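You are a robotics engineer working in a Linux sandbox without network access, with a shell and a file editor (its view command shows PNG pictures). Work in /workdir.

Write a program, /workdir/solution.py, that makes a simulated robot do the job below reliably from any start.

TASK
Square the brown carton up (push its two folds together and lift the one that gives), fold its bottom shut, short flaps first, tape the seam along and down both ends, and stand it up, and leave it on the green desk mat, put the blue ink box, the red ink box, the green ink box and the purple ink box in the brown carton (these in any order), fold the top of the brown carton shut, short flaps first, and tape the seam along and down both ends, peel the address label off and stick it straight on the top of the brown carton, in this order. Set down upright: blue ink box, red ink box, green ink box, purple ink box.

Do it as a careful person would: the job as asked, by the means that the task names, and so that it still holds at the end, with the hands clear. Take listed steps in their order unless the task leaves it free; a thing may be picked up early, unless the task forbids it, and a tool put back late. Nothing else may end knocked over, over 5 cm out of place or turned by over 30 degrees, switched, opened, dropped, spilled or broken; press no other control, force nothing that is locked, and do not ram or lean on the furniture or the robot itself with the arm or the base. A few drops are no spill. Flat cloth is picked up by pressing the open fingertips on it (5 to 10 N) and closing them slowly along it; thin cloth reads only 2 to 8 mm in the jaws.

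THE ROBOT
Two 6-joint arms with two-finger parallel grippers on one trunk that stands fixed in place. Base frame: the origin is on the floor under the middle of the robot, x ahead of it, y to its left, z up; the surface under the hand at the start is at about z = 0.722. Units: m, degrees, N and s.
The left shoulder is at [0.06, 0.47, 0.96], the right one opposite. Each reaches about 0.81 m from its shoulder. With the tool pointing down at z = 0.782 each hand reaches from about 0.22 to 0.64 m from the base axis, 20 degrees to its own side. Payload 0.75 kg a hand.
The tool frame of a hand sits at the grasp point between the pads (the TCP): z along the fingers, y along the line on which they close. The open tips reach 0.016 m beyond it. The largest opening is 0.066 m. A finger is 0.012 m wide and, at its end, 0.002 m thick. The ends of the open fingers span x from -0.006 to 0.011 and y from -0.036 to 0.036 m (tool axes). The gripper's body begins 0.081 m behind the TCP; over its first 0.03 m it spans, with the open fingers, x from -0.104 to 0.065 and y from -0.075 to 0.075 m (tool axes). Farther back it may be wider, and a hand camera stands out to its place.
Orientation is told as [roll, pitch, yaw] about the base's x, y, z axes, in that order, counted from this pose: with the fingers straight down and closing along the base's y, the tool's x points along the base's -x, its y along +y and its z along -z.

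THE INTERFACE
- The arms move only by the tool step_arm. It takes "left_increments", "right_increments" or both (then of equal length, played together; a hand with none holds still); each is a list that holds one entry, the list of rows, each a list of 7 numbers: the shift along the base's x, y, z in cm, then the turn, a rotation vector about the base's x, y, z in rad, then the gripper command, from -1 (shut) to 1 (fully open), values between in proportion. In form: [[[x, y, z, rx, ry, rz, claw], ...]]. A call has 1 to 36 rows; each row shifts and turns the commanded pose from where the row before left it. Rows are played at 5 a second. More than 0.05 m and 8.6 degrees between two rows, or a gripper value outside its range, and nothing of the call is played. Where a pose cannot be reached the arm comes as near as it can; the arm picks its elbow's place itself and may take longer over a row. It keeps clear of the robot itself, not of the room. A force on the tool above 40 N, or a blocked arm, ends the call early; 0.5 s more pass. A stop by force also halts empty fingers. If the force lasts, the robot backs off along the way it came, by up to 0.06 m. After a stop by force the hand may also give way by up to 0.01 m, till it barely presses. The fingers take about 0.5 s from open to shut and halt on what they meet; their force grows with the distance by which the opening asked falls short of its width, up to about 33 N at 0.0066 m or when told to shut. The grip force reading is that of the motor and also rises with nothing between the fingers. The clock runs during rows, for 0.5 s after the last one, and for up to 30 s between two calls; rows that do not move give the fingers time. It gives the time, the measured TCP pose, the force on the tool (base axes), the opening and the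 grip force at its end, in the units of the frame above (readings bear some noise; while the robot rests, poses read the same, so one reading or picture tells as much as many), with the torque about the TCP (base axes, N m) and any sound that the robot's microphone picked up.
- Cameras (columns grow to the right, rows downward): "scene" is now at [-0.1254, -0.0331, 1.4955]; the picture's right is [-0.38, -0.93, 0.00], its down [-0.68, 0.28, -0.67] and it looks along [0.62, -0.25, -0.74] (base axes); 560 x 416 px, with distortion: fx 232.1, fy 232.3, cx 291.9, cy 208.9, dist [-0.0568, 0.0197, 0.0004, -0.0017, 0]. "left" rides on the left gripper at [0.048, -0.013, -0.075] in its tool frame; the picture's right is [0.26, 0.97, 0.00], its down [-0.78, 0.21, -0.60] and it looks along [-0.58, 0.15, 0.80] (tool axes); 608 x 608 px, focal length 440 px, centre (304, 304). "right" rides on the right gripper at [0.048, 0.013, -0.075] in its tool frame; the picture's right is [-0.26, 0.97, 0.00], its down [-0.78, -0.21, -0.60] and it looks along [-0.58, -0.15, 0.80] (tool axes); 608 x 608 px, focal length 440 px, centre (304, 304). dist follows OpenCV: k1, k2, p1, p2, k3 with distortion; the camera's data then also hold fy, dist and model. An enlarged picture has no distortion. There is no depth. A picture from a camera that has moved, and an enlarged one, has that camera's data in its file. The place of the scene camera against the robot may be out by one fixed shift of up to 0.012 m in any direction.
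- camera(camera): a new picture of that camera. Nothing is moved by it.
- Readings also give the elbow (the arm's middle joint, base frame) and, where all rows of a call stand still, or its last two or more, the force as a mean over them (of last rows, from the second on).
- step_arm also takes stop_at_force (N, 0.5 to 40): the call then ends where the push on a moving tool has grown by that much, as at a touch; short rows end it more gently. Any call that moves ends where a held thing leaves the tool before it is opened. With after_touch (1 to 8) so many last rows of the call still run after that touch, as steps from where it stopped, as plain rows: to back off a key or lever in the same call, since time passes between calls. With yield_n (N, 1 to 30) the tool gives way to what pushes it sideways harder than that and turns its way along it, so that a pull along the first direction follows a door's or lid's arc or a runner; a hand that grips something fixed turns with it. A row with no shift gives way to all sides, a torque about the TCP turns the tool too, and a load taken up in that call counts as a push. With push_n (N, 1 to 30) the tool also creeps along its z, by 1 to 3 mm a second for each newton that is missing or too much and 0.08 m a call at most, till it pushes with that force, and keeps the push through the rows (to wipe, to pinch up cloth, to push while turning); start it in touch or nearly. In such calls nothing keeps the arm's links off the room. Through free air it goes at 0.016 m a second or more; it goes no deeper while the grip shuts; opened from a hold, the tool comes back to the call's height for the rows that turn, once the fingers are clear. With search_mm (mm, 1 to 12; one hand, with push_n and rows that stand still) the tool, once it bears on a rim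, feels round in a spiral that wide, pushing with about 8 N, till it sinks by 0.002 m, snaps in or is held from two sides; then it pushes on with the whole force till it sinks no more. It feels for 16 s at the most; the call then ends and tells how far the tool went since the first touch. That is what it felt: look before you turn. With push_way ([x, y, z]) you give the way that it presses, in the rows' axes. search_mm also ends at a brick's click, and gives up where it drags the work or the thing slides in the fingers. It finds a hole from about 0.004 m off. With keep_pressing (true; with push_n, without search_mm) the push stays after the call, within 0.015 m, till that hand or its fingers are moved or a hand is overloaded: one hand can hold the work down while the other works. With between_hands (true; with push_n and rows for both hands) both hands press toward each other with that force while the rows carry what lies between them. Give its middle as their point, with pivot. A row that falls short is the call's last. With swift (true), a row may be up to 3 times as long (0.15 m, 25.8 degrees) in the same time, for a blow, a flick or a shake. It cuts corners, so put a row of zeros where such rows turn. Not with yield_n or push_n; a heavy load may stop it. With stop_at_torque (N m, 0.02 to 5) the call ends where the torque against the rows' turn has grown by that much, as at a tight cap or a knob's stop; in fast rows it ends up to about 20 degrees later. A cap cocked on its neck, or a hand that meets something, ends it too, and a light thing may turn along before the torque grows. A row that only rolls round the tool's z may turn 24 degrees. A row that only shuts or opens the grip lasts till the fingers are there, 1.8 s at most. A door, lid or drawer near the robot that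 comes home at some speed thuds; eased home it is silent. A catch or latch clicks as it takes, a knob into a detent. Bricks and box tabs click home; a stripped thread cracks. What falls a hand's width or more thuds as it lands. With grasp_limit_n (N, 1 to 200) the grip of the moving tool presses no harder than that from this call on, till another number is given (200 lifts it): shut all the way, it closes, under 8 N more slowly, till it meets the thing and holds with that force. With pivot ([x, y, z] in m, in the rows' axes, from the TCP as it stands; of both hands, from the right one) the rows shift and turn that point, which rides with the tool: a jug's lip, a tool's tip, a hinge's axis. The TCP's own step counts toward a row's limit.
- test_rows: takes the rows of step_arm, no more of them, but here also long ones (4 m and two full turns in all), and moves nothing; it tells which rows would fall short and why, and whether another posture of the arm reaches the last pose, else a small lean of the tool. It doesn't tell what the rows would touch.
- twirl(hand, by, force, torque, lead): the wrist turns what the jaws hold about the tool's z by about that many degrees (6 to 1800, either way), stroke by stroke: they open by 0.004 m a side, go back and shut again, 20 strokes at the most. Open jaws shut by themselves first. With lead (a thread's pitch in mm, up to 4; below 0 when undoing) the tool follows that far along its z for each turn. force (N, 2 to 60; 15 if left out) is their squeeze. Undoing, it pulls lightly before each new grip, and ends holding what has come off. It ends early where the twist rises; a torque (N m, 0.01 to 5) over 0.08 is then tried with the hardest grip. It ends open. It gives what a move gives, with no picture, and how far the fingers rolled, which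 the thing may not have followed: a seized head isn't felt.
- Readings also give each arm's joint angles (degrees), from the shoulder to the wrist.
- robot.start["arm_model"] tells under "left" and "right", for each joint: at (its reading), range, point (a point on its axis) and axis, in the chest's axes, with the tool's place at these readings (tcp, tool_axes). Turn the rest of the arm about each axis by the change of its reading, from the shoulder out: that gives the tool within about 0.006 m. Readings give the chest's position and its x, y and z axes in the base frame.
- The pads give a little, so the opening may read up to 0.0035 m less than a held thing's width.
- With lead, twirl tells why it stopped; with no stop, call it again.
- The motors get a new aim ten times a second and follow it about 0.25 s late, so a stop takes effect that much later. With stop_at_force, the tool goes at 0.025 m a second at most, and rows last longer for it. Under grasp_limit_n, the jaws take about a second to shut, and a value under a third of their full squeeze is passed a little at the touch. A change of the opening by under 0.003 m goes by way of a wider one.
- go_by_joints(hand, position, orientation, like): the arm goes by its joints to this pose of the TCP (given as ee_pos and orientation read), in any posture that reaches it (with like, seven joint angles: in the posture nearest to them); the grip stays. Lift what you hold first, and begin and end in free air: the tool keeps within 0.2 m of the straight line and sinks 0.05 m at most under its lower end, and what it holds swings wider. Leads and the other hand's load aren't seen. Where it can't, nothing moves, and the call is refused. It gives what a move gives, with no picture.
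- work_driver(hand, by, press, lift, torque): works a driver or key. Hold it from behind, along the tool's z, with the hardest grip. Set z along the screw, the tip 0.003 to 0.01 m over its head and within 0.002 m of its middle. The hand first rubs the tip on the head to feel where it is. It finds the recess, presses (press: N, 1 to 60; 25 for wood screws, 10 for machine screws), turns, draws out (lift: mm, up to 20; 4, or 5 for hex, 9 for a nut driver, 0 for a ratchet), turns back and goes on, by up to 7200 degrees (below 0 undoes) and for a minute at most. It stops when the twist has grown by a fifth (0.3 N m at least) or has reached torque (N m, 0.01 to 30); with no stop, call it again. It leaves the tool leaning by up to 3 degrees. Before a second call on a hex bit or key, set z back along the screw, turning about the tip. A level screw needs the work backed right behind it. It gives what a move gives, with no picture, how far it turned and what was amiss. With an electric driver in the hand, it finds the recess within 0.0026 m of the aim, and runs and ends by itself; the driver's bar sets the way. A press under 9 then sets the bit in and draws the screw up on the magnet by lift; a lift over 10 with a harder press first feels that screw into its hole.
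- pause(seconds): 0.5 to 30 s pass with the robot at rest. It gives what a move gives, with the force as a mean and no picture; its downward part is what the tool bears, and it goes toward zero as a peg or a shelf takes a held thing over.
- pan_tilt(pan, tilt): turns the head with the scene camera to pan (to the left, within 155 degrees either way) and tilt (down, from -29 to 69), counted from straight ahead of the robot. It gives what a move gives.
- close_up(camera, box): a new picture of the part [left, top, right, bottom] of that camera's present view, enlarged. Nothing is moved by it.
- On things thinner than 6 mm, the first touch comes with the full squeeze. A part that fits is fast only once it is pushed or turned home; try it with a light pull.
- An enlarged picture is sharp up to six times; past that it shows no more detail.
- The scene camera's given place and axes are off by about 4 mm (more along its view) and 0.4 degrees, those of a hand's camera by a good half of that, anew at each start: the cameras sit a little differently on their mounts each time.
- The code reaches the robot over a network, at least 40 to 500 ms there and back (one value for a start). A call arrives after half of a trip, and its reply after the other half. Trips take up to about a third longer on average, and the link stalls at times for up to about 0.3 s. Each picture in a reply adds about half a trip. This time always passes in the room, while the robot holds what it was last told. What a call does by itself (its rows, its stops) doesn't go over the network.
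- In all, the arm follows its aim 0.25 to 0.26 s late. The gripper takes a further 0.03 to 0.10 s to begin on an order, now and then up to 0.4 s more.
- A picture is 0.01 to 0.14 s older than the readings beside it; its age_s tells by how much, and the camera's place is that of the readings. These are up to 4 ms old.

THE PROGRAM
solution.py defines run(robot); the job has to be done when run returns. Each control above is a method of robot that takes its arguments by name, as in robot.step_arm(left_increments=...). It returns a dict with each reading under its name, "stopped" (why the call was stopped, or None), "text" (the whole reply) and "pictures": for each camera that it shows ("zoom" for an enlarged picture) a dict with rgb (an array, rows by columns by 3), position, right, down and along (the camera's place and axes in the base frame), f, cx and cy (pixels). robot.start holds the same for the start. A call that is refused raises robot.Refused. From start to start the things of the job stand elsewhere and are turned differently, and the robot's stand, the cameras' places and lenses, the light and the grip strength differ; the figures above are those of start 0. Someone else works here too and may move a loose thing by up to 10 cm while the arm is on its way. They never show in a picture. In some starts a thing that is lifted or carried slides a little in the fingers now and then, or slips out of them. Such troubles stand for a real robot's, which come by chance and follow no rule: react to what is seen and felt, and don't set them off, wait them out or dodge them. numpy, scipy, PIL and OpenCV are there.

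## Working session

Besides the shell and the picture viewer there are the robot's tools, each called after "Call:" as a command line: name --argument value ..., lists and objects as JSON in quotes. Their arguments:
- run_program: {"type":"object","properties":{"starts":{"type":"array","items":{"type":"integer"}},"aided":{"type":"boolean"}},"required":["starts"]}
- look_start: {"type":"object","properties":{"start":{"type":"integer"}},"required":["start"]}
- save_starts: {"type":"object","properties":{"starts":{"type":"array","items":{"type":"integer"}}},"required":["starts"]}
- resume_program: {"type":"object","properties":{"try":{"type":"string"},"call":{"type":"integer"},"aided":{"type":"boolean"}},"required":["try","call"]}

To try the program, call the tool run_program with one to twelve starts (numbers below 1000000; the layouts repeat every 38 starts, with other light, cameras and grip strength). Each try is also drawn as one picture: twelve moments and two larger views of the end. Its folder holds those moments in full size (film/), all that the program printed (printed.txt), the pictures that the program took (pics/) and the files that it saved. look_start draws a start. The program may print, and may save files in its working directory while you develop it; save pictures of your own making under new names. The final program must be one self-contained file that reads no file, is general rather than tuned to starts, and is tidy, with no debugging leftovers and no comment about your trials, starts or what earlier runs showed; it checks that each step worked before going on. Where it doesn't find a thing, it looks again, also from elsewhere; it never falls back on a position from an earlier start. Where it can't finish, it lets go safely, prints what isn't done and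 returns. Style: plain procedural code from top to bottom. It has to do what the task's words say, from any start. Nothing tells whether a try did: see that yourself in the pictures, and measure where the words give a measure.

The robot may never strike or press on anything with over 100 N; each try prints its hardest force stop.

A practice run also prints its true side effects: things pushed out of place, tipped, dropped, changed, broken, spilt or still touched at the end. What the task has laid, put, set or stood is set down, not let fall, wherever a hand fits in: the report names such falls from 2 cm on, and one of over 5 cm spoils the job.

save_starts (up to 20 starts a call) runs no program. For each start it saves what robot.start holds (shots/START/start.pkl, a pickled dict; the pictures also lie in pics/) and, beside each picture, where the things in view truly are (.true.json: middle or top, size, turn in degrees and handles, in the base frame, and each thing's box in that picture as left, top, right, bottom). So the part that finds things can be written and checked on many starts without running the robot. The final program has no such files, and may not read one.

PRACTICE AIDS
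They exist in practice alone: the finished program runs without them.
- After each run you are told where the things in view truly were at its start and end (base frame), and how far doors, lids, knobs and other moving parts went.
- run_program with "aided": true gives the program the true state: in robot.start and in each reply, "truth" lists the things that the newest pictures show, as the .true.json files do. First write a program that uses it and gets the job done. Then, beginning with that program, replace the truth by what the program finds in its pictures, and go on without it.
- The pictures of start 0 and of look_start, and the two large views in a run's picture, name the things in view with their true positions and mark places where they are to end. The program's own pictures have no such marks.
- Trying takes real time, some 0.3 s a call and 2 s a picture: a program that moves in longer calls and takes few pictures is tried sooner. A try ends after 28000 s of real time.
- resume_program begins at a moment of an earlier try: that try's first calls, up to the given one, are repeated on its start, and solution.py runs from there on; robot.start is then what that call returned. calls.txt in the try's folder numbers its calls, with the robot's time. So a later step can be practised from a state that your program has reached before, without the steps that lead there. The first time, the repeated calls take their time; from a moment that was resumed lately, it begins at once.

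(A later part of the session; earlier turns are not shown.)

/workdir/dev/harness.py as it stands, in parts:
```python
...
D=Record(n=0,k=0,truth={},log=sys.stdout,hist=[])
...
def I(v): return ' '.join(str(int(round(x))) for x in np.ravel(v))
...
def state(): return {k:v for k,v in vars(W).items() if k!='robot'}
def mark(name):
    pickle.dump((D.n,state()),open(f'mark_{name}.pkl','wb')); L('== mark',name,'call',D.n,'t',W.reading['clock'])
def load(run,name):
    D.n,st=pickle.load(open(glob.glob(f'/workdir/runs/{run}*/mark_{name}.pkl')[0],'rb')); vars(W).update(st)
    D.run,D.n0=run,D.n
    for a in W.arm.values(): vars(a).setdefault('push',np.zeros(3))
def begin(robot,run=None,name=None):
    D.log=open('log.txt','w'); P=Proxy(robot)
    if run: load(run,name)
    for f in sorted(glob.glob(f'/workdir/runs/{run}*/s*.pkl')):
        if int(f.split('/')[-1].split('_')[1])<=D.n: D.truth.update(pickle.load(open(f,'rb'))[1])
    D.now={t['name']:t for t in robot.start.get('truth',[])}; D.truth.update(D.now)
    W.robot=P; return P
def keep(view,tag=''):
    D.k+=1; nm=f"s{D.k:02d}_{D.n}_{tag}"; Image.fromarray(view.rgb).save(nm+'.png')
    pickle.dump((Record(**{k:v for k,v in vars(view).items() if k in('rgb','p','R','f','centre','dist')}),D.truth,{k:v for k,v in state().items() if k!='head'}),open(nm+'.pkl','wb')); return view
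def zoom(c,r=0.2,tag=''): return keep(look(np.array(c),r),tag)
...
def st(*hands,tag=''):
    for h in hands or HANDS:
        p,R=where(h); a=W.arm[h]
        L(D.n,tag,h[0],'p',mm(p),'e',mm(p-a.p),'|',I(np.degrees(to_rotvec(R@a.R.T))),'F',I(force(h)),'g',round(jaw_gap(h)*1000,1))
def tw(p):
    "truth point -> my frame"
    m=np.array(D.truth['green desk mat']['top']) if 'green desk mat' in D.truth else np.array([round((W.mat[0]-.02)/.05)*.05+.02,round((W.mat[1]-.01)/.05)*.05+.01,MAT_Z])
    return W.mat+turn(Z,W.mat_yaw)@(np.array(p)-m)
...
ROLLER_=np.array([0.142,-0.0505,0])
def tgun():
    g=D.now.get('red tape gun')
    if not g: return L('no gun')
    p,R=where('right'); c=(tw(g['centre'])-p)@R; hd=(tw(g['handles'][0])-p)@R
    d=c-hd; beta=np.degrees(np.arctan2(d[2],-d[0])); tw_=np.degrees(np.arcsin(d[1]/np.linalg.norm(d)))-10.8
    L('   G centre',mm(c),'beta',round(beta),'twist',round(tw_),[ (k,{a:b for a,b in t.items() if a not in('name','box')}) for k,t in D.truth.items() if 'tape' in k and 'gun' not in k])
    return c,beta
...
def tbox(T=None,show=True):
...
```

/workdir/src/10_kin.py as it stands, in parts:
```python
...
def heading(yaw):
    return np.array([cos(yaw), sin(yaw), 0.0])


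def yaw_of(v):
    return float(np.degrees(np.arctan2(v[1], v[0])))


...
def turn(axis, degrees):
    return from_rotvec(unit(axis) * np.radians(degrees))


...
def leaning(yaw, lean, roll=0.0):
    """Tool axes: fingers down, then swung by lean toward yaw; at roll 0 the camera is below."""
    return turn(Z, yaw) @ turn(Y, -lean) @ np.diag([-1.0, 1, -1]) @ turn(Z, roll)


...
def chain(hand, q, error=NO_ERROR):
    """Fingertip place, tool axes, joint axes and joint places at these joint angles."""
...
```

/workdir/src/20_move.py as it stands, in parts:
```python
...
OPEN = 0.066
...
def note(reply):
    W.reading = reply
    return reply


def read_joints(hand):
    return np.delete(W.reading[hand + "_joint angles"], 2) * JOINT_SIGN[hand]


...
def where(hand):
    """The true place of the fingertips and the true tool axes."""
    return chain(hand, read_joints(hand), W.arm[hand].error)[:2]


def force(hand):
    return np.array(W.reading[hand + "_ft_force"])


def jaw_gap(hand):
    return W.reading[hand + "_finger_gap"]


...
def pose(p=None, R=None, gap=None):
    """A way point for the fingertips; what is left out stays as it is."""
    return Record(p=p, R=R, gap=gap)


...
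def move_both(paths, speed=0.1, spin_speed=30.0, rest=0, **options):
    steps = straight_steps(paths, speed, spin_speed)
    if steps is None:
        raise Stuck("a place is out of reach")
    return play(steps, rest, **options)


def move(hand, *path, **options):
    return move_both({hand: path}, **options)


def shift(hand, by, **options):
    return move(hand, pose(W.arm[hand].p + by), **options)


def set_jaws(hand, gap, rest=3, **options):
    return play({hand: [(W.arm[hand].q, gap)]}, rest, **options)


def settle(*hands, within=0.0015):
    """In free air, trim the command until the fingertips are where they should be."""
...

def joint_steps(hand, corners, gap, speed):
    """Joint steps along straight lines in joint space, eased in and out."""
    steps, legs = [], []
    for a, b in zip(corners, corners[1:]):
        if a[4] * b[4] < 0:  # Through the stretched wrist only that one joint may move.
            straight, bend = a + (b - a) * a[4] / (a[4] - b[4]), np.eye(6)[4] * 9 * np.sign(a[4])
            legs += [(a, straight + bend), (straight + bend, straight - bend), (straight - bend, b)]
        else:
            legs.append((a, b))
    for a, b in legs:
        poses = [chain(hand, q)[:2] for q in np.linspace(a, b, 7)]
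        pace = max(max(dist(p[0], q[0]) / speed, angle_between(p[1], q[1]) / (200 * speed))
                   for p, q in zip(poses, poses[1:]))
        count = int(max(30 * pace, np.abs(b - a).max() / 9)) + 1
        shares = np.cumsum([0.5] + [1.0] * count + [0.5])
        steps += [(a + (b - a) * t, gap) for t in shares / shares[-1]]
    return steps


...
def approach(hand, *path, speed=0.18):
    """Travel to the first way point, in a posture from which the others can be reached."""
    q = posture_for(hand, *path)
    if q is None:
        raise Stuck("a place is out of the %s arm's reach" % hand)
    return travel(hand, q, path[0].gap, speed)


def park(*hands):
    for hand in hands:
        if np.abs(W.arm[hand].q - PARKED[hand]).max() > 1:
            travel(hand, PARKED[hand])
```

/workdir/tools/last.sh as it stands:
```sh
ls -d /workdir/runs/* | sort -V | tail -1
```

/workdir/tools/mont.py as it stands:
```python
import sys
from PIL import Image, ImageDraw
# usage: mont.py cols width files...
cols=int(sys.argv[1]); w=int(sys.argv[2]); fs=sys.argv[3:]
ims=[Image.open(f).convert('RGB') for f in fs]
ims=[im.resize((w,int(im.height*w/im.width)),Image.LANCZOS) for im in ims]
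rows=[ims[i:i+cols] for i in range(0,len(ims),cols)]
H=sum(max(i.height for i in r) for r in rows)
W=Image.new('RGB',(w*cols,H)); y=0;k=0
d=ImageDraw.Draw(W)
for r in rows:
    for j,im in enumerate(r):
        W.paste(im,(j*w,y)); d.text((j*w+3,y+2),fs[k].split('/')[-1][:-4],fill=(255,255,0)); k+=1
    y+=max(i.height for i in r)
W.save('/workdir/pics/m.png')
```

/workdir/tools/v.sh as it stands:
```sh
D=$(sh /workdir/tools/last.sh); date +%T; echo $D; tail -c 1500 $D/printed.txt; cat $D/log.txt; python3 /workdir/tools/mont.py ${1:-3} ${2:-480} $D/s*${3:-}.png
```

View /workdir/pics/m.png

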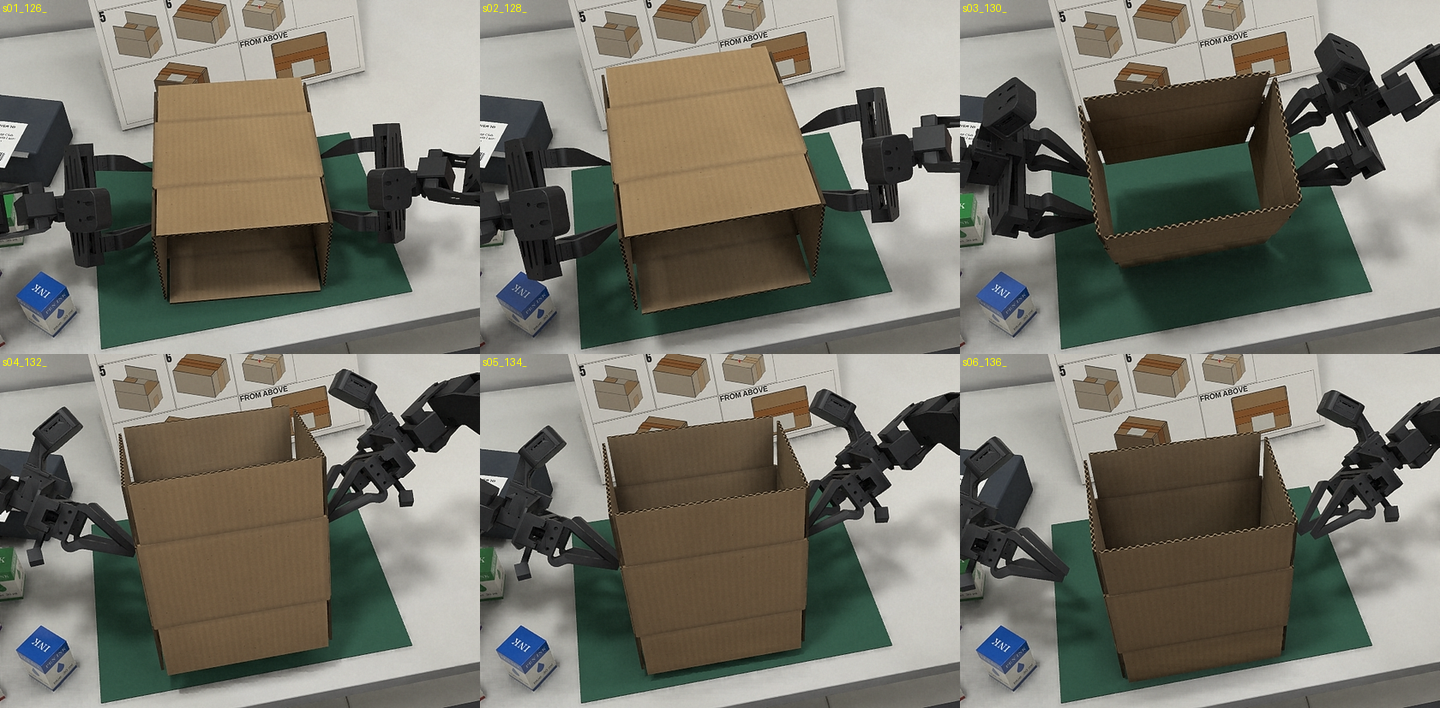

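```bash
cd /workdir && cat > solution.py <<'E'
import sys; sys.path.insert(0,'/workdir/dev')
from harness import *
def run(robot):
    P=begin(robot,'032','stand')
    b=tbox(); u=heading(yaw_of(b.R[:,0])); c=b.c; a=yaw_of(u)
    def look_(): zoom([0.42,-0.08,0.88],0.2); return tbox()
    S={'left':-1,'right':1}
    def at(h,phi,off=0.0,r=0.042):
        n=S[h]*u; d=cos(phi)*Z-sin(phi)*n; m=cos(phi)*n+sin(phi)*Z
        return pose(c+0.1*n+0.052*Z+r*d+(0.0055+off)*m,leaning(yaw_of(-n),np.interp(phi,[0,90,135],[50,35,20]),S[h]*90),0)
    for h in HANDS: approach(h,at(h,0,0.03),*[at(h,p) for p in range(0,136,15)])
    move_both({h:[at(h,0,0.008)] for h in HANDS}); settle(*HANDS)
    def sweep(*ps,rest=1): move_both({h:[at(h,p) for p in ps] for h in HANDS},speed=0.04,rest=rest)
    sweep(0,15,30,45); look_(); st()
    sweep(30,15,0,-10); look_()
    sweep(0,15,30,45,60,75,90); look_(); st()
    sweep(75,60,45,30,15,0); look_()
    sweep(15,30,45,60,75,90); note(P.pause(seconds=10))
    sweep(75,60,45,30,15,0); look_()
    sweep(15,30,45,60,75,90,105,120,135); look_(); st()
    sweep(120,105,90,75,60,45,30); look_()
    note(P.pause(seconds=20)); look_()
    mark('short')
E
python3 tools/dry.py | tail -3
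```

```text
dry ok, calls 158
```

Call:
resume_program --try "032_start18" --call 136 --aided true

```text
start 18: the program ran to its end; ended at 328 s after 22 calls; force stops 0; side effects: none; picture: runs/033_start18/film.png
truly, at the start (base frame, m): brown carton middle [0.472, -0.085, 0.724], turned -96.0 degrees; green desk mat top [0.47, -0.09, 0.722], turned -90.0 degrees; blue ink box middle [0.378, 0.166, 0.751], turned 46.0 degrees; brown carton inside top [0.423, -0.08, 0.795], turned -96.0 degrees; red ink box middle [0.362, 0.252, 0.751], turned -64.0 degrees; green ink box middle [0.514, 0.183, 0.751], turned -73.0 degrees; purple ink box middle [0.451, 0.26, 0.751], turned 61.0 degrees; address label middle [0.629, 0.224, 0.795], turned -110.0 degrees; brown carton left bottom flap middle [0.389, -0.046, 0.73], turned to 0.0 degrees (shut 90.0, open 0.0); brown carton front bottom flap middle [0.382, -0.076, 0.724], turned to 0.0 degrees (shut 90.0, open 0.0); brown carton left wall middle [0.476, -0.056, 0.73], turned to 2.0 degrees (shut 90.0, open 0.0); brown carton back bottom flap middle [0.367, -0.215, 0.733], turned to 0.0 degrees (shut 90.0, open 0.0); brown carton back wall middle [0.457, -0.225, 0.733], turned to 178.0 degrees (shut 90.0, open 0.0); brown carton left top flap middle [0.563, -0.065, 0.73], turned to 0.0 degrees (shut 90.0, open 0.0); brown carton front top flap middle [0.563, -0.095, 0.724], turned to 0.0 degrees (shut 90.0, open 0.0); brown carton back top flap middle [0.548, -0.234, 0.733], turned to 0.0 degrees (shut 90.0, open 0.0)
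truly, at the end (base frame, m): brown carton middle [0.333, -0.07, 0.848], turned -90.0 degrees; blue ink box middle [0.378, 0.166, 0.751], turned 46.0 degrees; brown carton inside top [0.404, -0.071, 0.898], turned -90.0 degrees; red ink box middle [0.362, 0.252, 0.751], turned -64.0 degrees; green ink box middle [0.523, 0.225, 0.751], turned -93.0 degrees; purple ink box middle [0.451, 0.26, 0.751], turned 61.0 degrees; address label middle [0.629, 0.224, 0.795], turned -110.0 degrees; brown carton left bottom flap middle [0.405, -0.002, 0.915], turned to 64.8 degrees (shut 90.0, open 0.0); brown carton right bottom flap middle [0.405, -0.142, 0.916], turned to 64.4 degrees (shut 90.0, open 0.0); brown carton left wall middle [0.405, 0.03, 0.848], turned to 89.0 degrees (shut 90.0, open 0.0); brown carton right wall middle [0.404, -0.174, 0.848], turned to 89.0 degrees (shut 90.0, open 0.0); brown carton front bottom flap middle [0.333, -0.07, 0.94], turned to 0.1 degrees (shut 90.0, open 0.0); brown carton back bottom flap middle [0.476, -0.073, 0.94], turned to 0.0 degrees (shut 90.0, open 0.0); brown carton back wall middle [0.476, -0.073, 0.848], turned to 91.0 degrees (shut 90.0, open 0.0); brown carton left top flap middle [0.405, 0.03, 0.761], turned to 0.0 degrees (shut 90.0, open 0.0); brown carton right top flap middle [0.404, -0.174, 0.761], turned to -0.0 degrees (shut 90.0, open 0.0)
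truly, parts that move: brown carton left bottom flap turns from 90 (shut) to 0 (open) degrees: 0 at the start, 0 to 123.4 on the way, 64.8 at the end; brown carton front bottom flap turns from 90 (shut) to 0 (open) degrees: 0 at the start, 0 to 0.1 on the way, 0.1 at the end; brown carton left wall turns from 90 (shut) to 0 (open) degrees: 2 at the start, 2 to 91.4 on the way, 89 at the end; brown carton back bottom flap turns from 90 (shut) to 0 (open) degrees: 0 at the start, 0 to 0 on the way, 0 at the end; brown carton back wall turns from 90 (shut) to 0 (open) degrees: 178 at the start, 88.6 to 178 on the way, 91 at the end; brown carton left top flap turns from 90 (shut) to 0 (open) degrees: 0 at the start, 0 to 0 on the way, 0 at the end; brown carton front top flap turns from 90 (shut) to 0 (open) degrees: 0 at the start, 0 to 0 on the way, 0 at the end; brown carton back top flap turns from 90 (shut) to 0 (open) degrees: 0 at the start, 0 to 15.5 on the way, 2.2 at the end
```

```bash
cd /workdir && sh tools/v.sh 4 400
```

```text
04:07:30
/workdir/runs/033_start18
   B 401 -73 848 yaw -90.7 up [  0   0 -90] skew 90.5 bt2
   B 409 -72 848 yaw -91.4 up [  0   0 -90] skew 90.4 lb32 rb31
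142  l p 414 11 937 e 12 10 3 | 0 0 1 F -4 10 4 g 0.0
142  r p 409 -154 938 e 9 -7 4 | 0 -1 -1 F -5 -7 5 g 0.0
   B 401 -73 848 yaw -90.3 up [  0   0 -90] skew 88.9 lb14 rb13
   B 407 -73 848 yaw -90.4 up [  0   0 -90] skew 89.1 lb82 rb81
146  l p 409 -10 911 e 8 4 5 | 0 0 1 F -7 11 4 g 0.0
146  r p 407 -133 909 e 7 -3 3 | 0 0 -1 F -5 -6 4 g 0.0
   B 401 -72 848 yaw -90.1 up [  0   0 -90] skew 88.9 lb41 rb41
   B 401 -73 848 yaw -90.5 up [  0   0 -90] skew 89.0 lb48 rb48
   B 404 -73 848 yaw -90.3 up [  0   0 -90] skew 89.0 lb123 rb123
154  l p 400 -10 880 e -2 -4 6 | -1 0 0 F -6 5 2 g 0.0
154  r p 400 -133 878 e -1 6 3 | 0 0 0 F -7 -3 2 g 0.0
   B 404 -73 848 yaw -90.3 up [  0   0 -90] skew 89.0 lb65 rb64
   B 404 -73 848 yaw -90.3 up [  0   0 -90] skew 89.0 lb65 rb64
== mark short call 158 t 328.2
```

View /workdir/pics/m.png

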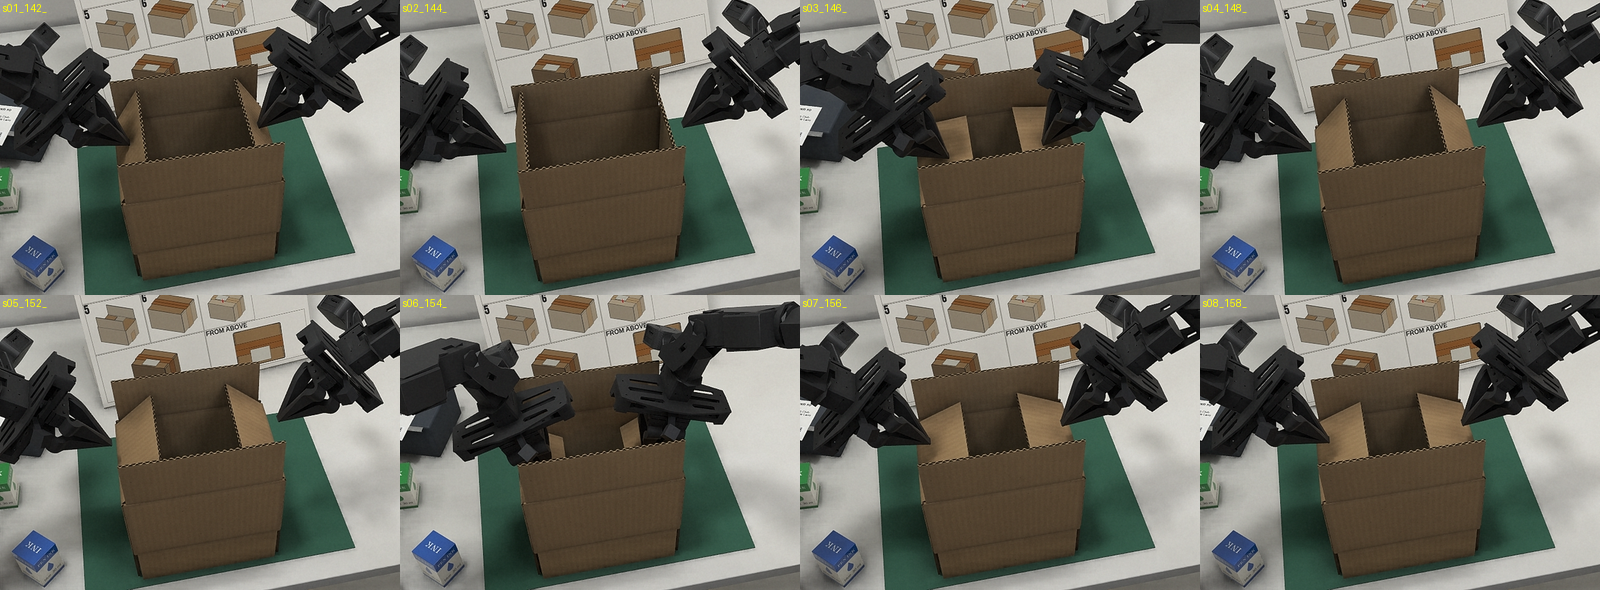

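```bash
cd /workdir && python3 - <<'E'
s=open('dev/harness.py').read()
s=s.replace("""    D.n,st=pickle.load(open(glob.glob(f'/workdir/runs/{run}*/mark_{name}.pkl')[0],'rb')); vars(W).update(st)
""","""    if isinstance(name,int):
        ms=glob.glob(f'/workdir/runs/{run}*/mark_*.pkl')
        if ms: vars(W).update(pickle.load(open(ms[0],'rb'))[1])
        D.n,st=name,pickle.load(open(glob.glob(f'/workdir/runs/{run}*/s*_{name}_*.pkl')[0],'rb'))[2]
    else: D.n,st=pickle.load(open(glob.glob(f'/workdir/runs/{run}*/mark_{name}.pkl')[0],'rb'))
    vars(W).update(st)
""")
s=s.replace("{k:v for k,v in state().items() if k!='head'}),open","{**state(),'head':Record(**{k:v for k,v in vars(W.head).items() if k in('rgb','p','R','f','centre','dist')})}),open")
open('dev/harness.py','w').write(s)
E
cat > solution.py <<'E'
import sys; sys.path.insert(0,'/workdir/dev')
from harness import *
def run(robot):
    P=begin(robot,'033',154)
    b=tbox(D.truth); u=heading(-90.7); c=np.array([.401,-.073,.848]); a=yaw_of(u)
    def look_(): zoom([0.42,-0.08,0.88],0.2); return tbox()
    S={'left':-1,'right':1}
    def at(h,phi,off=0.0,r=0.042):
        n=S[h]*u; d=cos(phi)*Z-sin(phi)*n; m=cos(phi)*n+sin(phi)*Z
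        return pose(c+0.1*n+0.052*Z+r*d+(0.0055+off)*m,leaning(yaw_of(-n),np.interp(phi,[0,90,135,165],[50,35,20,12]),S[h]*90),0)
    def sweep(*ps,rest=1): move_both({h:[at(h,p) for p in ps] for h in HANDS},speed=0.04,rest=rest)
    note(P.pause(seconds=30))
    sweep(120,105,90,75,60,45,30); look_()
    sweep(45,60,75,90,105,120,135); note(P.pause(seconds=30)); note(P.pause(seconds=30)); look_()
    sweep(120,105,90,75,60,45,30); look_()
    for i in range(4): sweep(45,60,75,90,105,120,135,120,105,90,75,60,45,30)
    look_()
    sweep(45,60,75,90,105,120,135,150,165); look_(); st()
    sweep(150,135,120,105,90,75,60,45,30); look_()
    mark('short')
E
python3 tools/dry.py | tail -3
```

```text
dry ok, calls 172
```

Call:
resume_program --try "033_start18" --call 154 --aided true

```text
start 18: the program ran to its end; ended at 443 s after 18 calls; force stops 0; side effects: none; picture: runs/034_start18/film.png
truly, at the start (base frame, m): brown carton middle [0.472, -0.085, 0.724], turned -96.0 degrees; green desk mat top [0.47, -0.09, 0.722], turned -90.0 degrees; blue ink box middle [0.378, 0.166, 0.751], turned 46.0 degrees; brown carton inside top [0.423, -0.08, 0.795], turned -96.0 degrees; red ink box middle [0.362, 0.252, 0.751], turned -64.0 degrees; green ink box middle [0.514, 0.183, 0.751], turned -73.0 degrees; purple ink box middle [0.451, 0.26, 0.751], turned 61.0 degrees; address label middle [0.629, 0.224, 0.795], turned -110.0 degrees; brown carton left bottom flap middle [0.389, -0.046, 0.73], turned to 0.0 degrees (shut 90.0, open 0.0); brown carton front bottom flap middle [0.382, -0.076, 0.724], turned to 0.0 degrees (shut 90.0, open 0.0); brown carton left wall middle [0.476, -0.056, 0.73], turned to 2.0 degrees (shut 90.0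, open 0.0); brown carton back bottom flap middle [0.367, -0.215, 0.733], turned to 0.0 degrees (shut 90.0, open 0.0); brown carton back wall middle [0.457, -0.225, 0.733], turned to 178.0 degrees (shut 90.0, open 0.0); brown carton left top flap middle [0.563, -0.065, 0.73], turned to 0.0 degrees (shut 90.0, open 0.0); brown carton front top flap middle [0.563, -0.095, 0.724], turned to 0.0 degrees (shut 90.0, open 0.0); brown carton back top flap middle [0.548, -0.234, 0.733], turned to 0.0 degrees (shut 90.0, open 0.0)
truly, at the end (base frame, m): brown carton middle [0.333, -0.071, 0.848], turned -91.0 degrees; blue ink box middle [0.378, 0.166, 0.751], turned 46.0 degrees; brown carton inside top [0.405, -0.072, 0.898], turned -91.0 degrees; red ink box middle [0.362, 0.252, 0.751], turned -64.0 degrees; green ink box middle [0.523, 0.225, 0.751], turned -93.0 degrees; purple ink box middle [0.451, 0.26, 0.751], turned 61.0 degrees; address label middle [0.629, 0.224, 0.795], turned -110.0 degrees; brown carton left bottom flap middle [0.405, -0.006, 0.905], turned to 81.7 degrees (shut 90.0, open 0.0); brown carton right bottom flap middle [0.404, -0.139, 0.905], turned to 81.5 degrees (shut 90.0, open 0.0); brown carton left wall middle [0.406, 0.03, 0.848], turned to 89.3 degrees (shut 90.0, open 0.0); brown carton right wall middle [0.404, -0.174, 0.848], turned to 89.3 degrees (shut 90.0, open 0.0); brown carton front bottom flap middle [0.332, -0.071, 0.94], turned to -1.5 degrees (shut 90.0, open 0.0); brown carton back bottom flap middle [0.477, -0.074, 0.94], turned to 0.0 degrees (shut 90.0, open 0.0); brown carton back wall middle [0.477, -0.074, 0.848], turned to 90.7 degrees (shut 90.0, open 0.0); brown carton left top flap middle [0.406, 0.03, 0.761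], turned to 0.0 degrees (shut 90.0, open 0.0); brown carton right top flap middle [0.403, -0.174, 0.761], turned to -0.0 degrees (shut 90.0, open 0.0)
truly, parts that move: brown carton left bottom flap turns from 90 (shut) to 0 (open) degrees: 0 at the start, 0 to 143.5 on the way, 81.7 at the end; brown carton front bottom flap turns from 90 (shut) to 0 (open) degrees: 0 at the start, -2 to 0.1 on the way, -1.5 at the end; brown carton left wall turns from 90 (shut) to 0 (open) degrees: 2 at the start, 2 to 90.5 on the way, 89.3 at the end; brown carton back bottom flap turns from 90 (shut) to 0 (open) degrees: 0 at the start, 0 to 0 on the way, 0 at the end; brown carton back wall turns from 90 (shut) to 0 (open) degrees: 178 at the start, 89.5 to 178 on the way, 90.7 at the end; brown carton left top flap turns from 90 (shut) to 0 (open) degrees: 0 at the start, 0 to 0 on the way, 0 at the end; brown carton front top flap turns from 90 (shut) to 0 (open) degrees: 0 at the start, 0 to 0 on the way, 0 at the end; brown carton back top flap turns from 90 (shut) to 0 (open) degrees: 0 at the start, 0 to 2.2 on the way, 2.2 at the end
```

```bash
cd /workdir && sh tools/v.sh 3 400
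```

```text
04:11:25
/workdir/runs/034_start18
   B 403 -73 848 yaw -90.3 up [  0   0 -90] skew 89.0 lb123 rb123 bt2
   B 403 -73 848 yaw -90.6 up [  0   0 -90] skew 89.0 lb75 rb75
   B 404 -73 848 yaw -90.3 up [  0   0 -90] skew 88.7 lb126 rb125
   B 404 -73 848 yaw -90.5 up [  0   0 -90] skew 88.8 lb76 rb75
   B 405 -74 848 yaw -90.6 up [  0   0 -90] skew 88.8 fb-1 lb76 rb75
   B 402 -73 848 yaw -90.5 up [  0   0 -90] skew 89.3 fb-2 lb144 rb144
170  l p 397 1 869 e -5 -10 8 | -1 -1 -1 F -4 2 4 g 0.0
170  r p 394 -144 866 e -6 12 5 | 1 0 0 F -6 1 3 g 0.0
   B 404 -73 848 yaw -90.7 up [  0   0 -90] skew 89.3 fb-2 lb82 rb82
== mark short call 172 t 443.1
```

```bash
cd /workdir
cat runs/026_start18/solution.py; cat > solution.py <<'E'
import sys; sys.path.insert(0,'/workdir/dev')
from harness import *
def run(robot):
    P=begin(robot,'034','short')
    b=tbox(D.truth); u=heading(yaw_of(b.R[:,0])); c=b.c; v=np.cross(Z,u)
    def look_(): zoom([0.42,-0.08,0.88],0.2); return tbox()
    S={'left':-1,'right':1}
    def at(h,phi,off=0.0,r=0.05):
        n=S[h]*v; d=cos(phi)*Z-sin(phi)*n; m=cos(phi)*n+sin(phi)*Z
        return pose(c+0.07*n+0.0565*Z+r*d+(0.004+0.004*sin(phi)+off)*m-0.012*n+0.02*S[h]*u,leaning(yaw_of(-S[h]*u),35,0),0.024)
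    move_both({h:[pose(W.arm[h].p+0.05*S[h]*u+0.08*Z)] for h in HANDS})
    move_both({h:[at(h,0,0.008,0.1)] for h in HANDS}); settle(*HANDS)
    move_both({h:[at(h,0,0.008)] for h in HANDS}); look_()
    def sweep(*ps,rest=1): move_both({h:[at(h,p) for p in ps] for h in HANDS},speed=0.03,rest=rest)
    sweep(0,15,30); look_(); st()
    sweep(45,60); look_(); st()
    sweep(75,92); note(P.pause(seconds=12)); look_(); st()
    sweep(75,60,45,30); move_both({h:[pose(W.arm[h].p+0.03*S[h]*u+0.05*Z)] for h in HANDS}); look_()
    mark('long')
    park('right'); b=tbox(D.truth); c=b.c
    move('left',pose(c-0.05*u+0.12*Z,leaning(yaw_of(u),45,0),OPEN)); settle('left')
    move('left',pose(c-0.05*u+0.058*Z),speed=0.03,rest=2); look_(); st('left')
    mark('hold')
E
python3 tools/dry.py | tail -3
```

```text
import sys; sys.path.insert(0,'/workdir/dev')
from harness import *
ROLLER=np.array([0.142,-0.0505,0])
def gun():
    g=D.truth.get('red tape gun')
    if not g: return L('no gun')
    p,R=where('right'); L('   G centre',mm((tw(g['centre'])-p)@R),'handle',mm((tw(g['handles'][0])-p)@R),g['yaw'],g['tilt'],[ (k,{a:b for a,b in t.items() if a not in('name','box')}) for k,t in D.truth.items() if 'tape' in k and 'gun' not in k])
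def run(robot):
    P=begin(robot,'012','cal'); h='right'
    zoom(W.mat-0.2*Y,0.3); g=dict(centre=[0.473,-0.433,0.749],yaw=7.0); G=tw(g['centre']); Rg=turn(Z,g['yaw'])
    a,u,v,A,B,C=flat()
    grip=np.array([-0.046,-0.018,-0.019]); Rt=leaning(0,0,0)
    p=G+Rg@grip; R=Rg@Rt
    approach(h,pose(p+0.08*Z,R,0.055)); move(h,pose(p),speed=0.06,rest=1); set_jaws(h,0.0,rest=5); st(h); cam(h)
    W.arm[h].load=Record(mass=0.35,centre=(np.array([0.03,0,0])-grip)@Rt,balls=np.array([[*((np.array(c)-grip)@Rt),r] for c,r in (([0.038,0.01,0],0.06),(ROLLER,0.035),([-0.14,-0.018,0],0.02))]))
    shift(h,0.12*Z,speed=0.05,rest=3); st(h); zoom(p+0.1*Z,0.25); gun()
    def tool(roller,tilt,t):
        Rg=turn(np.cross(Z,t),tilt)@np.column_stack([-Z,-t,np.cross(Z,t)])
        return pose(roller+Rg@(grip-ROLLER),Rg@Rt)
    S=C-0.03*u; S[2]=0.7345+0.012
    approach(h,tool(S+0.06*Z,20,-u),tool(S-0.15*u,20,-u),speed=0.12); note(P.pause(seconds=1)); st(h)
    zoom(S+0.15*Z,0.25); gun(); cam(h)
    mark('gun')
    approach('left',pose(A+0.025*u+0.04*Z,leaning(a,35,180),OPEN)); move('left',pose(A+0.025*u+0.014*Z),speed=0.04); W.arm['left'].push=-8*Z; move('left',pose(),rest=1); st('left')
    move(h,tool(S+0.01*Z,20,-u),speed=0.05,rest=2); settle(h); st(h); zoom(S+0.03*Z,0.09)
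    for dz in (0.003,-0.002,-0.006):
        move(h,tool(S+dz*Z,20,-u),speed=0.03,rest=2); st(h)
    zoom(S+0.03*Z,0.09); mark('down')
    for s in (0.02,0.05,0.10,0.15):
        move(h,tool(S+dz*Z-s*u,20,-u),speed=0.03,rest=1); st(h); zoom(S-s*u+0.05*Z,0.16); gun()
    mark('pulled'); L(list(D.truth))
  call 181 left clearance -22
  call 181 right clearance -22
dry ok, calls 190
```

Call:
resume_program --try "034_start18" --call 172 --aided true

```text
start 18: the program ran to its end; ended at 493 s after 26 calls; force stops 0; side effects: ink carton back bottom is still touched; ink carton front bottom is still touched; picture: runs/035_start18/film.png
truly, at the start (base frame, m): brown carton middle [0.472, -0.085, 0.724], turned -96.0 degrees; green desk mat top [0.47, -0.09, 0.722], turned -90.0 degrees; blue ink box middle [0.378, 0.166, 0.751], turned 46.0 degrees; brown carton inside top [0.423, -0.08, 0.795], turned -96.0 degrees; red ink box middle [0.362, 0.252, 0.751], turned -64.0 degrees; green ink box middle [0.514, 0.183, 0.751], turned -73.0 degrees; purple ink box middle [0.451, 0.26, 0.751], turned 61.0 degrees; address label middle [0.629, 0.224, 0.795], turned -110.0 degrees; brown carton left bottom flap middle [0.389, -0.046, 0.73], turned to 0.0 degrees (shut 90.0, open 0.0); brown carton front bottom flap middle [0.382, -0.076, 0.724], turned to 0.0 degrees (shut 90.0, open 0.0); brown carton left wall middle [0.476, -0.056, 0.73], turned to 2.0 degrees (shut 90.0, open 0.0); brown carton back bottom flap middle [0.367, -0.215, 0.733], turned to 0.0 degrees (shut 90.0, open 0.0); brown carton back wall middle [0.457, -0.225, 0.733], turned to 178.0 degrees (shut 90.0, open 0.0); brown carton left top flap middle [0.563, -0.065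, 0.73], turned to 0.0 degrees (shut 90.0, open 0.0); brown carton front top flap middle [0.563, -0.095, 0.724], turned to 0.0 degrees (shut 90.0, open 0.0); brown carton back top flap middle [0.548, -0.234, 0.733], turned to 0.0 degrees (shut 90.0, open 0.0)
truly, at the end (base frame, m): brown carton middle [0.286, -0.044, 0.847], turned -113.0 degrees; green desk mat top [0.47, -0.09, 0.722], turned -90.0 degrees; blue ink box middle [0.378, 0.166, 0.751], turned 46.0 degrees; brown carton inside top [0.352, -0.071, 0.897], turned -113.0 degrees; red ink box middle [0.362, 0.252, 0.751], turned -64.0 degrees; green ink box middle [0.523, 0.225, 0.751], turned -93.0 degrees; purple ink box middle [0.451, 0.26, 0.751], turned 61.0 degrees; address label middle [0.629, 0.224, 0.795], turned -110.0 degrees; brown carton left bottom flap middle [0.378, -0.01, 0.9], turned to 89.3 degrees (shut 90.0, open 0.0); brown carton back bottom flap middle [0.425, -0.101, 0.939], turned to -12.6 degrees (shut 90.0, open 0.0); brown carton left wall middle [0.392, 0.022, 0.847], turned to 90.4 degrees (shut 90.0, open 0.0); brown carton front bottom flap middle [0.318, -0.057, 0.905], turned to 85.4 degrees (shut 90.0, open 0.0); brown carton back wall middle [0.419, -0.099, 0.848], turned to 89.6 degrees (shut 90.0, open 0.0); brown carton right bottom flap middle [0.326, -0.132, 0.9], turned to 89.4 degrees (shut 90.0, open 0.0); brown carton left top flap middle [0.393, 0.022, 0.76], turned to 0.8 degrees (shut 90.0, open 0.0); brown carton back top flap middle [0.419, -0.099, 0.757], turned to 1.3 degrees (shut 90.0, open 0.0)
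truly, parts that move: brown carton left bottom flap turns from 90 (shut) to 0 (open) degrees: 0 at the start, 0 to 143.5 on the way, 89.3 at the end; brown carton front bottom flap turns from 90 (shut) to 0 (open) degrees: 0 at the start, -2 to 85.4 on the way, 85.4 at the end; brown carton left wall turns from 90 (shut) to 0 (open) degrees: 2 at the start, 2 to 91.6 on the way, 90.4 at the end; brown carton back bottom flap turns from 90 (shut) to 0 (open) degrees: 0 at the start, -12.6 to 52.5 on the way, -12.6 at the end; brown carton back wall turns from 90 (shut) to 0 (open) degrees: 178 at the start, 88.4 to 178 on the way, 89.6 at the end; brown carton left top flap turns from 90 (shut) to 0 (open) degrees: 0 at the start, 0 to 0.8 on the way, 0.8 at the end; brown carton front top flap turns from 90 (shut) to 0 (open) degrees: 0 at the start, -6.8 to 1.6 on the way, -0.7 at the end; brown carton back top flap turns from 90 (shut) to 0 (open) degrees: 0 at the start, 0 to 9.5 on the way, 1.3 at the end
```

```bash
cd /workdir && sh tools/v.sh 3 440
```

```text
04:15:39
/workdir/runs/035_start18
   B 404 -73 848 yaw -90.7 up [  0   0 -90] skew 89.3 fb-2 lb82 rb82 bt2
   B 404 -73 848 yaw -90.7 up [  0   0 -90] skew 89.3 fb-2 lb82 rb82 ft2
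   B 402 -82 849 yaw -95.3 up [  0   0 -90] skew 91.6 bb8 fb8 lb82 rb82 ft1
182  l p 348 -60 953 e -18 -8 2 | 0 1 -1 F -9 10 2 g 24.6
182  r p 455 -105 951 e 13 -12 0 | 0 0 -2 F 15 5 0 g 24.6
   B 405 -86 848 yaw -96.2 up [  0   0 -90] skew 90.0 bb22 fb24 lb82 rb83
184  l p 361 -66 948 e -24 -13 12 | -1 1 -1 F -11 11 10 g 25.3
184  r p 447 -111 948 e 26 -18 12 | 1 -2 -3 F 15 0 6 g 25.1
   B 413 -87 848 yaw -96.2 up [  0   0 -90] skew 90.1 bb52 fb38 lb87 rb87 bt10
187  l p 372 -73 935 e -25 -20 24 | -3 1 -1 F -8 3 18 g 25.9
187  r p 442 -108 931 e 31 -15 20 | 2 -3 -3 F 5 -5 16 g 26.7
  !! 188 step_arm stopped in row 6 (right hand): the held thing left the tool; the commanded pose is now the measured one
   B 407 -86 848 yaw -103.6 up [  0   0 -90] skew 90.5 bb29 fb20 lb85 rb83
== mark long call 190 t 478.3
   B 406 -84 848 yaw -101.5 up [ -1   1 -89] skew 90.5 bb29 fb20 lb85 rb83 bt10 ft-1
   B 351 -72 847 yaw -113.1 up [  0  -1 -89] skew 90.4 bb-13 fb85 lb89 rb89 bt1 lt1
198  l p 409 -35 915 e 3 -1 9 | -1 -2 -1 F 3 -3 13 g 64.0
== mark hold call 198 t 492.5
```

View /workdir/pics/m.png

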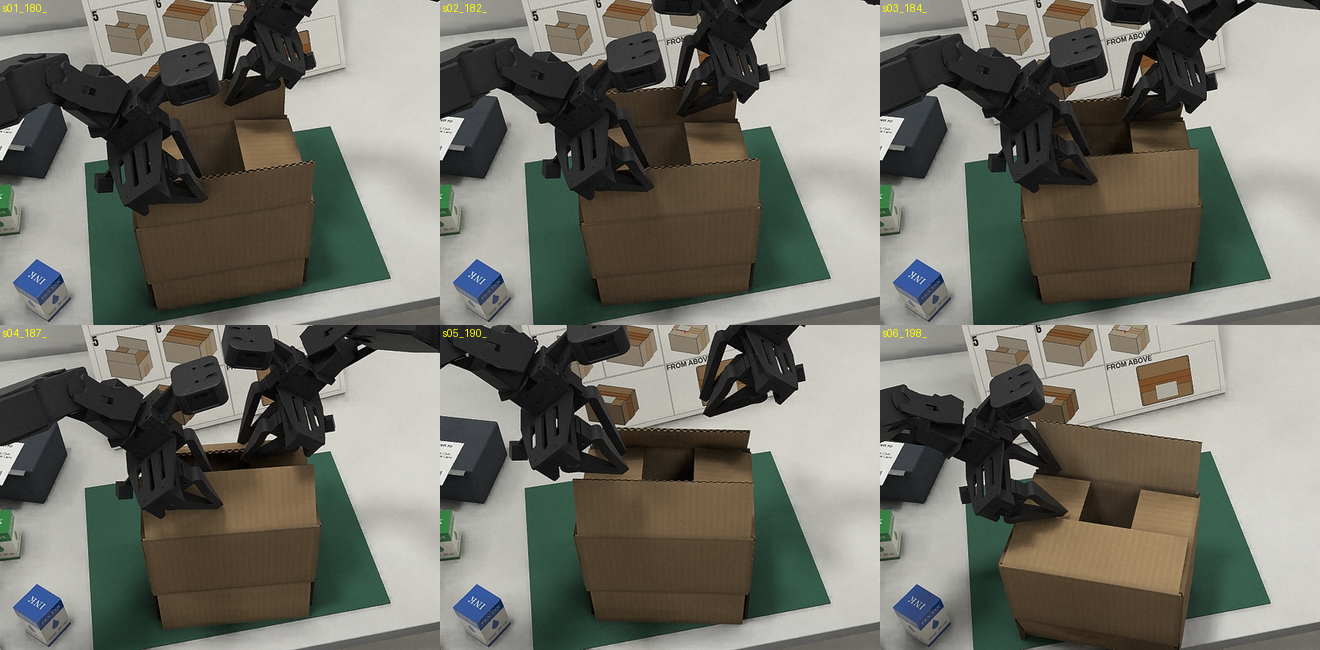

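```bash
cd /workdir && python3 - <<'E'
import pickle,glob,sys
sys.path.insert(0,'dev')
from harness import *
for run,n,es in (('033',142,((12,10,3),(9,-7,4))),('033',146,((8,4,5),(7,-3,3))),('033',154,((-2,-4,6),(-1,6,3))),('035',182,((-18,-8,2),(13,-12,0))),('035',184,((-24,-13,12),(26,-18,12))),('035',187,((-25,-20,24),(31,-15,20))),('035',198,((3,-1,9),))):
    v,T,S=pickle.load(open(glob.glob(f'runs/{run}*/s*_{n}_*.pkl')[0],'rb')); vars(W).update(S)
    for h,e in zip(HANDS,es):
        q=read_joints(h); p,R,ax,pl=chain(h,q); J=np.cross(ax,p-pl).T
        C=J@np.diag(np.radians(JOINT_GIVE))@J.T
        dq=q-W.arm[h].q
        F=np.linalg.lstsq((J*JOINT_GIVE).T/np.array([.1,.3,.2,.2,.3,.3])[:,None],dq/np.array([.1,.3,.2,.2,.3,.3]),rcond=None)[0]
        print(run,n,h[0],'F(e)',np.round(np.linalg.solve(C,np.array(e)/1000),1),'F(dq)',np.round(F,1),'dq',np.round(dq,1),'read',force(h),'k',np.round(1/np.linalg.eigvalsh(C)/1000,2))
E
```

```text
033 142 l F(e) [-1.4  8.   4.9] F(dq) [-0.5  6.6  5.4] dq [ 1.5 -0.4  0.1  0.1  0.1  0.2] read [-4.4  9.8  3.8] k [3.67 0.68 0.22]
033 142 r F(e) [ 1.7 -3.7  5.3] F(dq) [ 0.3 -4.7  4.7] dq [-1.2 -0.2 -0.4 -0.2  0.1  0. ] read [-4.9 -6.7  5.2] k [3.49 0.86 0.32]
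033 146 l F(e) [0.6 2.5 4.6] F(dq) [-0.8  4.7  7.4] dq [ 0.9 -0.4 -0.2 -0.2  0.2  0.3] read [-7.4 10.6  4.1] k [3.53 0.66 0.21]
033 146 r F(e) [3.7 0.7 2. ] F(dq) [ 1.2 -1.6  2.3] dq [-0.7 -0.  -0.6 -0.2  0.1  0.7] read [-4.6 -5.5  4.2] k [3.48 0.84 0.31]
033 154 l F(e) [-0.8 -0.2  5.1] F(dq) [-0.2 -1.2  3.3] dq [-0.4 -0.6  0.  -0.1 -0.3 -0. ] read [-6.2  4.9  2. ] k [3.05 0.71 0.2 ]
033 154 r F(e) [2.2 4.4 1.2] F(dq) [-0.5  2.2 -0.2] dq [ 0.7  0.  -0.7 -0.3  0.1  1.1] read [-7.  -3.1  2.3] k [3.18 0.87 0.3 ]
035 182 l F(e) [-5.9  2.9  2.8] F(dq) [-3.4 -1.8  0.1] dq [-1.7 -0.7  1.1 -0.8 -0.5 -0.3] read [-9.4 10.2  1.9] k [3.4  0.66 0.2 ]
035 182 r F(e) [ 4.6 -1.6 -0.2] F(dq) [ 4.1 -2.4  3.6] dq [-1.8  0.1 -0.2 -0.  -0.2  0.1] read [15.   5.2  0.3] k [2.99 0.78 0.25]
035 184 l F(e) [-9.2  6.4 11. ] F(dq) [-7.3  2.6  8.2] dq [-2.3 -1.3  0.6 -1.2 -0.1 -0.9] read [-11.1  11.   10.4] k [3.44 0.64 0.19]
035 184 r F(e) [ 8.7 -3.1 10.4] F(dq) [ 5.2 -6.7 14.5] dq [-3.2 -0.7 -0.8  0.2 -0.4 -0.1] read [14.9  0.5  5.6] k [3.17 0.78 0.26]
035 187 l F(e) [-7.1  1.3 17.5] F(dq) [-5.5 -1.6 17.6] dq [-2.5 -1.9  0.2 -2.2 -0.8 -1.1] read [-7.6  3.2 18. ] k [3.65 0.62 0.19]
035 187 r F(e) [12.4  0.1 15.7] F(dq) [ 9.  -3.6 19.3] dq [-3.3 -1.1 -1.3  0.8 -0.9 -1.4] read [ 4.6 -5.3 16.2] k [3.43 0.77 0.26]
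035 198 l F(e) [-0.7  1.9  7.1] F(dq) [ 0.9 -0.9  5.2] dq [ 0.1 -0.7  0.  -0.5 -0.5  1.9] read [ 3.2 -3.2 12.6] k [4.14 0.63 0.2 ]
```

```bash
cd /workdir && python3 - <<'E'
s=open('src/20_move.py').read()
s=s.replace('''def joint_steps(hand, corners''','''def lean_in(hand, limit, share=0.8):
    """In touch with something, raise the push by what it takes to bring the fingertips to their aim."""
    arm = W.arm[hand]
    p, _, axes, places = chain(hand, arm.q)
    levers = np.cross(axes, p - places)
    give = levers.T @ np.diag(np.radians(JOINT_GIVE)) @ levers
    arm.push = arm.push + share * np.linalg.solve(give, arm.p - where(hand)[0])
    arm.push *= min(1, limit / (np.linalg.norm(arm.push) + 1e-9))


def joint_steps(hand, corners''')
open('src/20_move.py','w').write(s)
s=open('dev/harness.py').read()
s=s.replace("'g',round(jaw_gap(h)*1000,1))","'g',round(jaw_gap(h)*1000,1),*(('P',I(a.push)) if a.push.any() else ()))")
open('dev/harness.py','w').write(s)
E
cat > solution.py <<'E'
import sys; sys.path.insert(0,'/workdir/dev')
from harness import *
def run(robot):
    P=begin(robot,'034',170)
    u=heading(-90.6); c=np.array([.403,-.073,.848]); v=np.cross(Z,u)
    def look_(): zoom([0.42,-0.08,0.88],0.2); return tbox()
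    S={'left':-1,'right':1}
    def at(h,phi,off=0.0,r=0.042):
        n=S[h]*u; d=cos(phi)*Z-sin(phi)*n; m=cos(phi)*n+sin(phi)*Z
        return pose(c+0.1*n+0.052*Z+r*d+(0.0055+off)*m,leaning(yaw_of(-n),np.interp(phi,[0,90,135,165],[50,35,20,12]),S[h]*90),0)
    def sweep(*ps,rest=0): move_both({h:[at(h,p) for p in ps] for h in HANDS},speed=0.04,rest=rest)
    for h in HANDS: lean_in(h,6)
    sweep(165); note(P.pause(seconds=15)); look_(); st()
    for h in HANDS: W.arm[h].push=0*Z
    sweep(150,135,120,105,90,75,60)
    move_both({h:[pose(W.arm[h].p+0.03*S[h]*u+0.08*Z)] for h in HANDS}); b=look_()
    u=heading(yaw_of(b.R[:,0])); c=b.c; v=np.cross(Z,u)
    def at(h,phi,off=0.0,r=0.058):
        n=S[h]*v; d=cos(phi)*Z-sin(phi)*n; m=cos(phi)*n+sin(phi)*Z
        R=leaning(yaw_of(-S[h]*u)+15,45,0)
        return pose(c+0.07*n+0.0565*Z+r*d+(0.0055+off)*m-0.007*R[:,0],R,0)
    move_both({h:[at(h,0,0.012,0.1)] for h in HANDS}); move_both({h:[at(h,0,0.012)] for h in HANDS}); settle(*HANDS)
    for phi in (0,8,16,24,32,40,50,60,70,80,90,90):
        sweep(phi); 
        if phi in (16,32,50,70,90): look_(); st()
        for h in HANDS: lean_in(h,14)
    note(P.pause(seconds=15))
    for h in HANDS: W.arm[h].push=0*Z
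    sweep(75,60,45,30); move_both({h:[pose(W.arm[h].p+0.03*S[h]*u+0.05*Z)] for h in HANDS}); b=look_()
    mark('long')
    h='right'; G=tw([0.446, -0.547, 0.749]); Rg=turn(Z,7)
    grip=np.array([-0.046,-0.018,-0.019]); Rt=leaning(0,0,0)
    p=G+Rg@grip; R=Rg@Rt
    approach(h,pose(p+0.08*Z,R,0.055)); move(h,pose(p),speed=0.06,rest=1); set_jaws(h,0.0,rest=5); st(h)
    W.arm[h].load=Record(mass=0.4,centre=(np.array([0.03,0,0])-grip)@Rt,balls=np.array([[*((np.array(c)-grip)@Rt),r] for c,r in (([0.038,0.01,0],0.06),(ROLLER_,0.035),([-0.14,-0.018,0],0.02))]))
    shift(h,0.2*Z,speed=0.05,rest=3); st(h); zoom(p+0.2*Z,0.25); tgun()
    c=b.c
    move('left',pose(c-0.06*u+0.12*Z,leaning(yaw_of(u),55,0),OPEN)); settle('left')
    move('left',pose(c-0.06*u+0.058*Z),speed=0.03,rest=2); look_(); st('left')
    mark('hold')
E
python3 tools/dry.py | tail -3
```

```text
  call 195 left clearance -11
  call 195 right clearance -11
dry ok, calls 208
```

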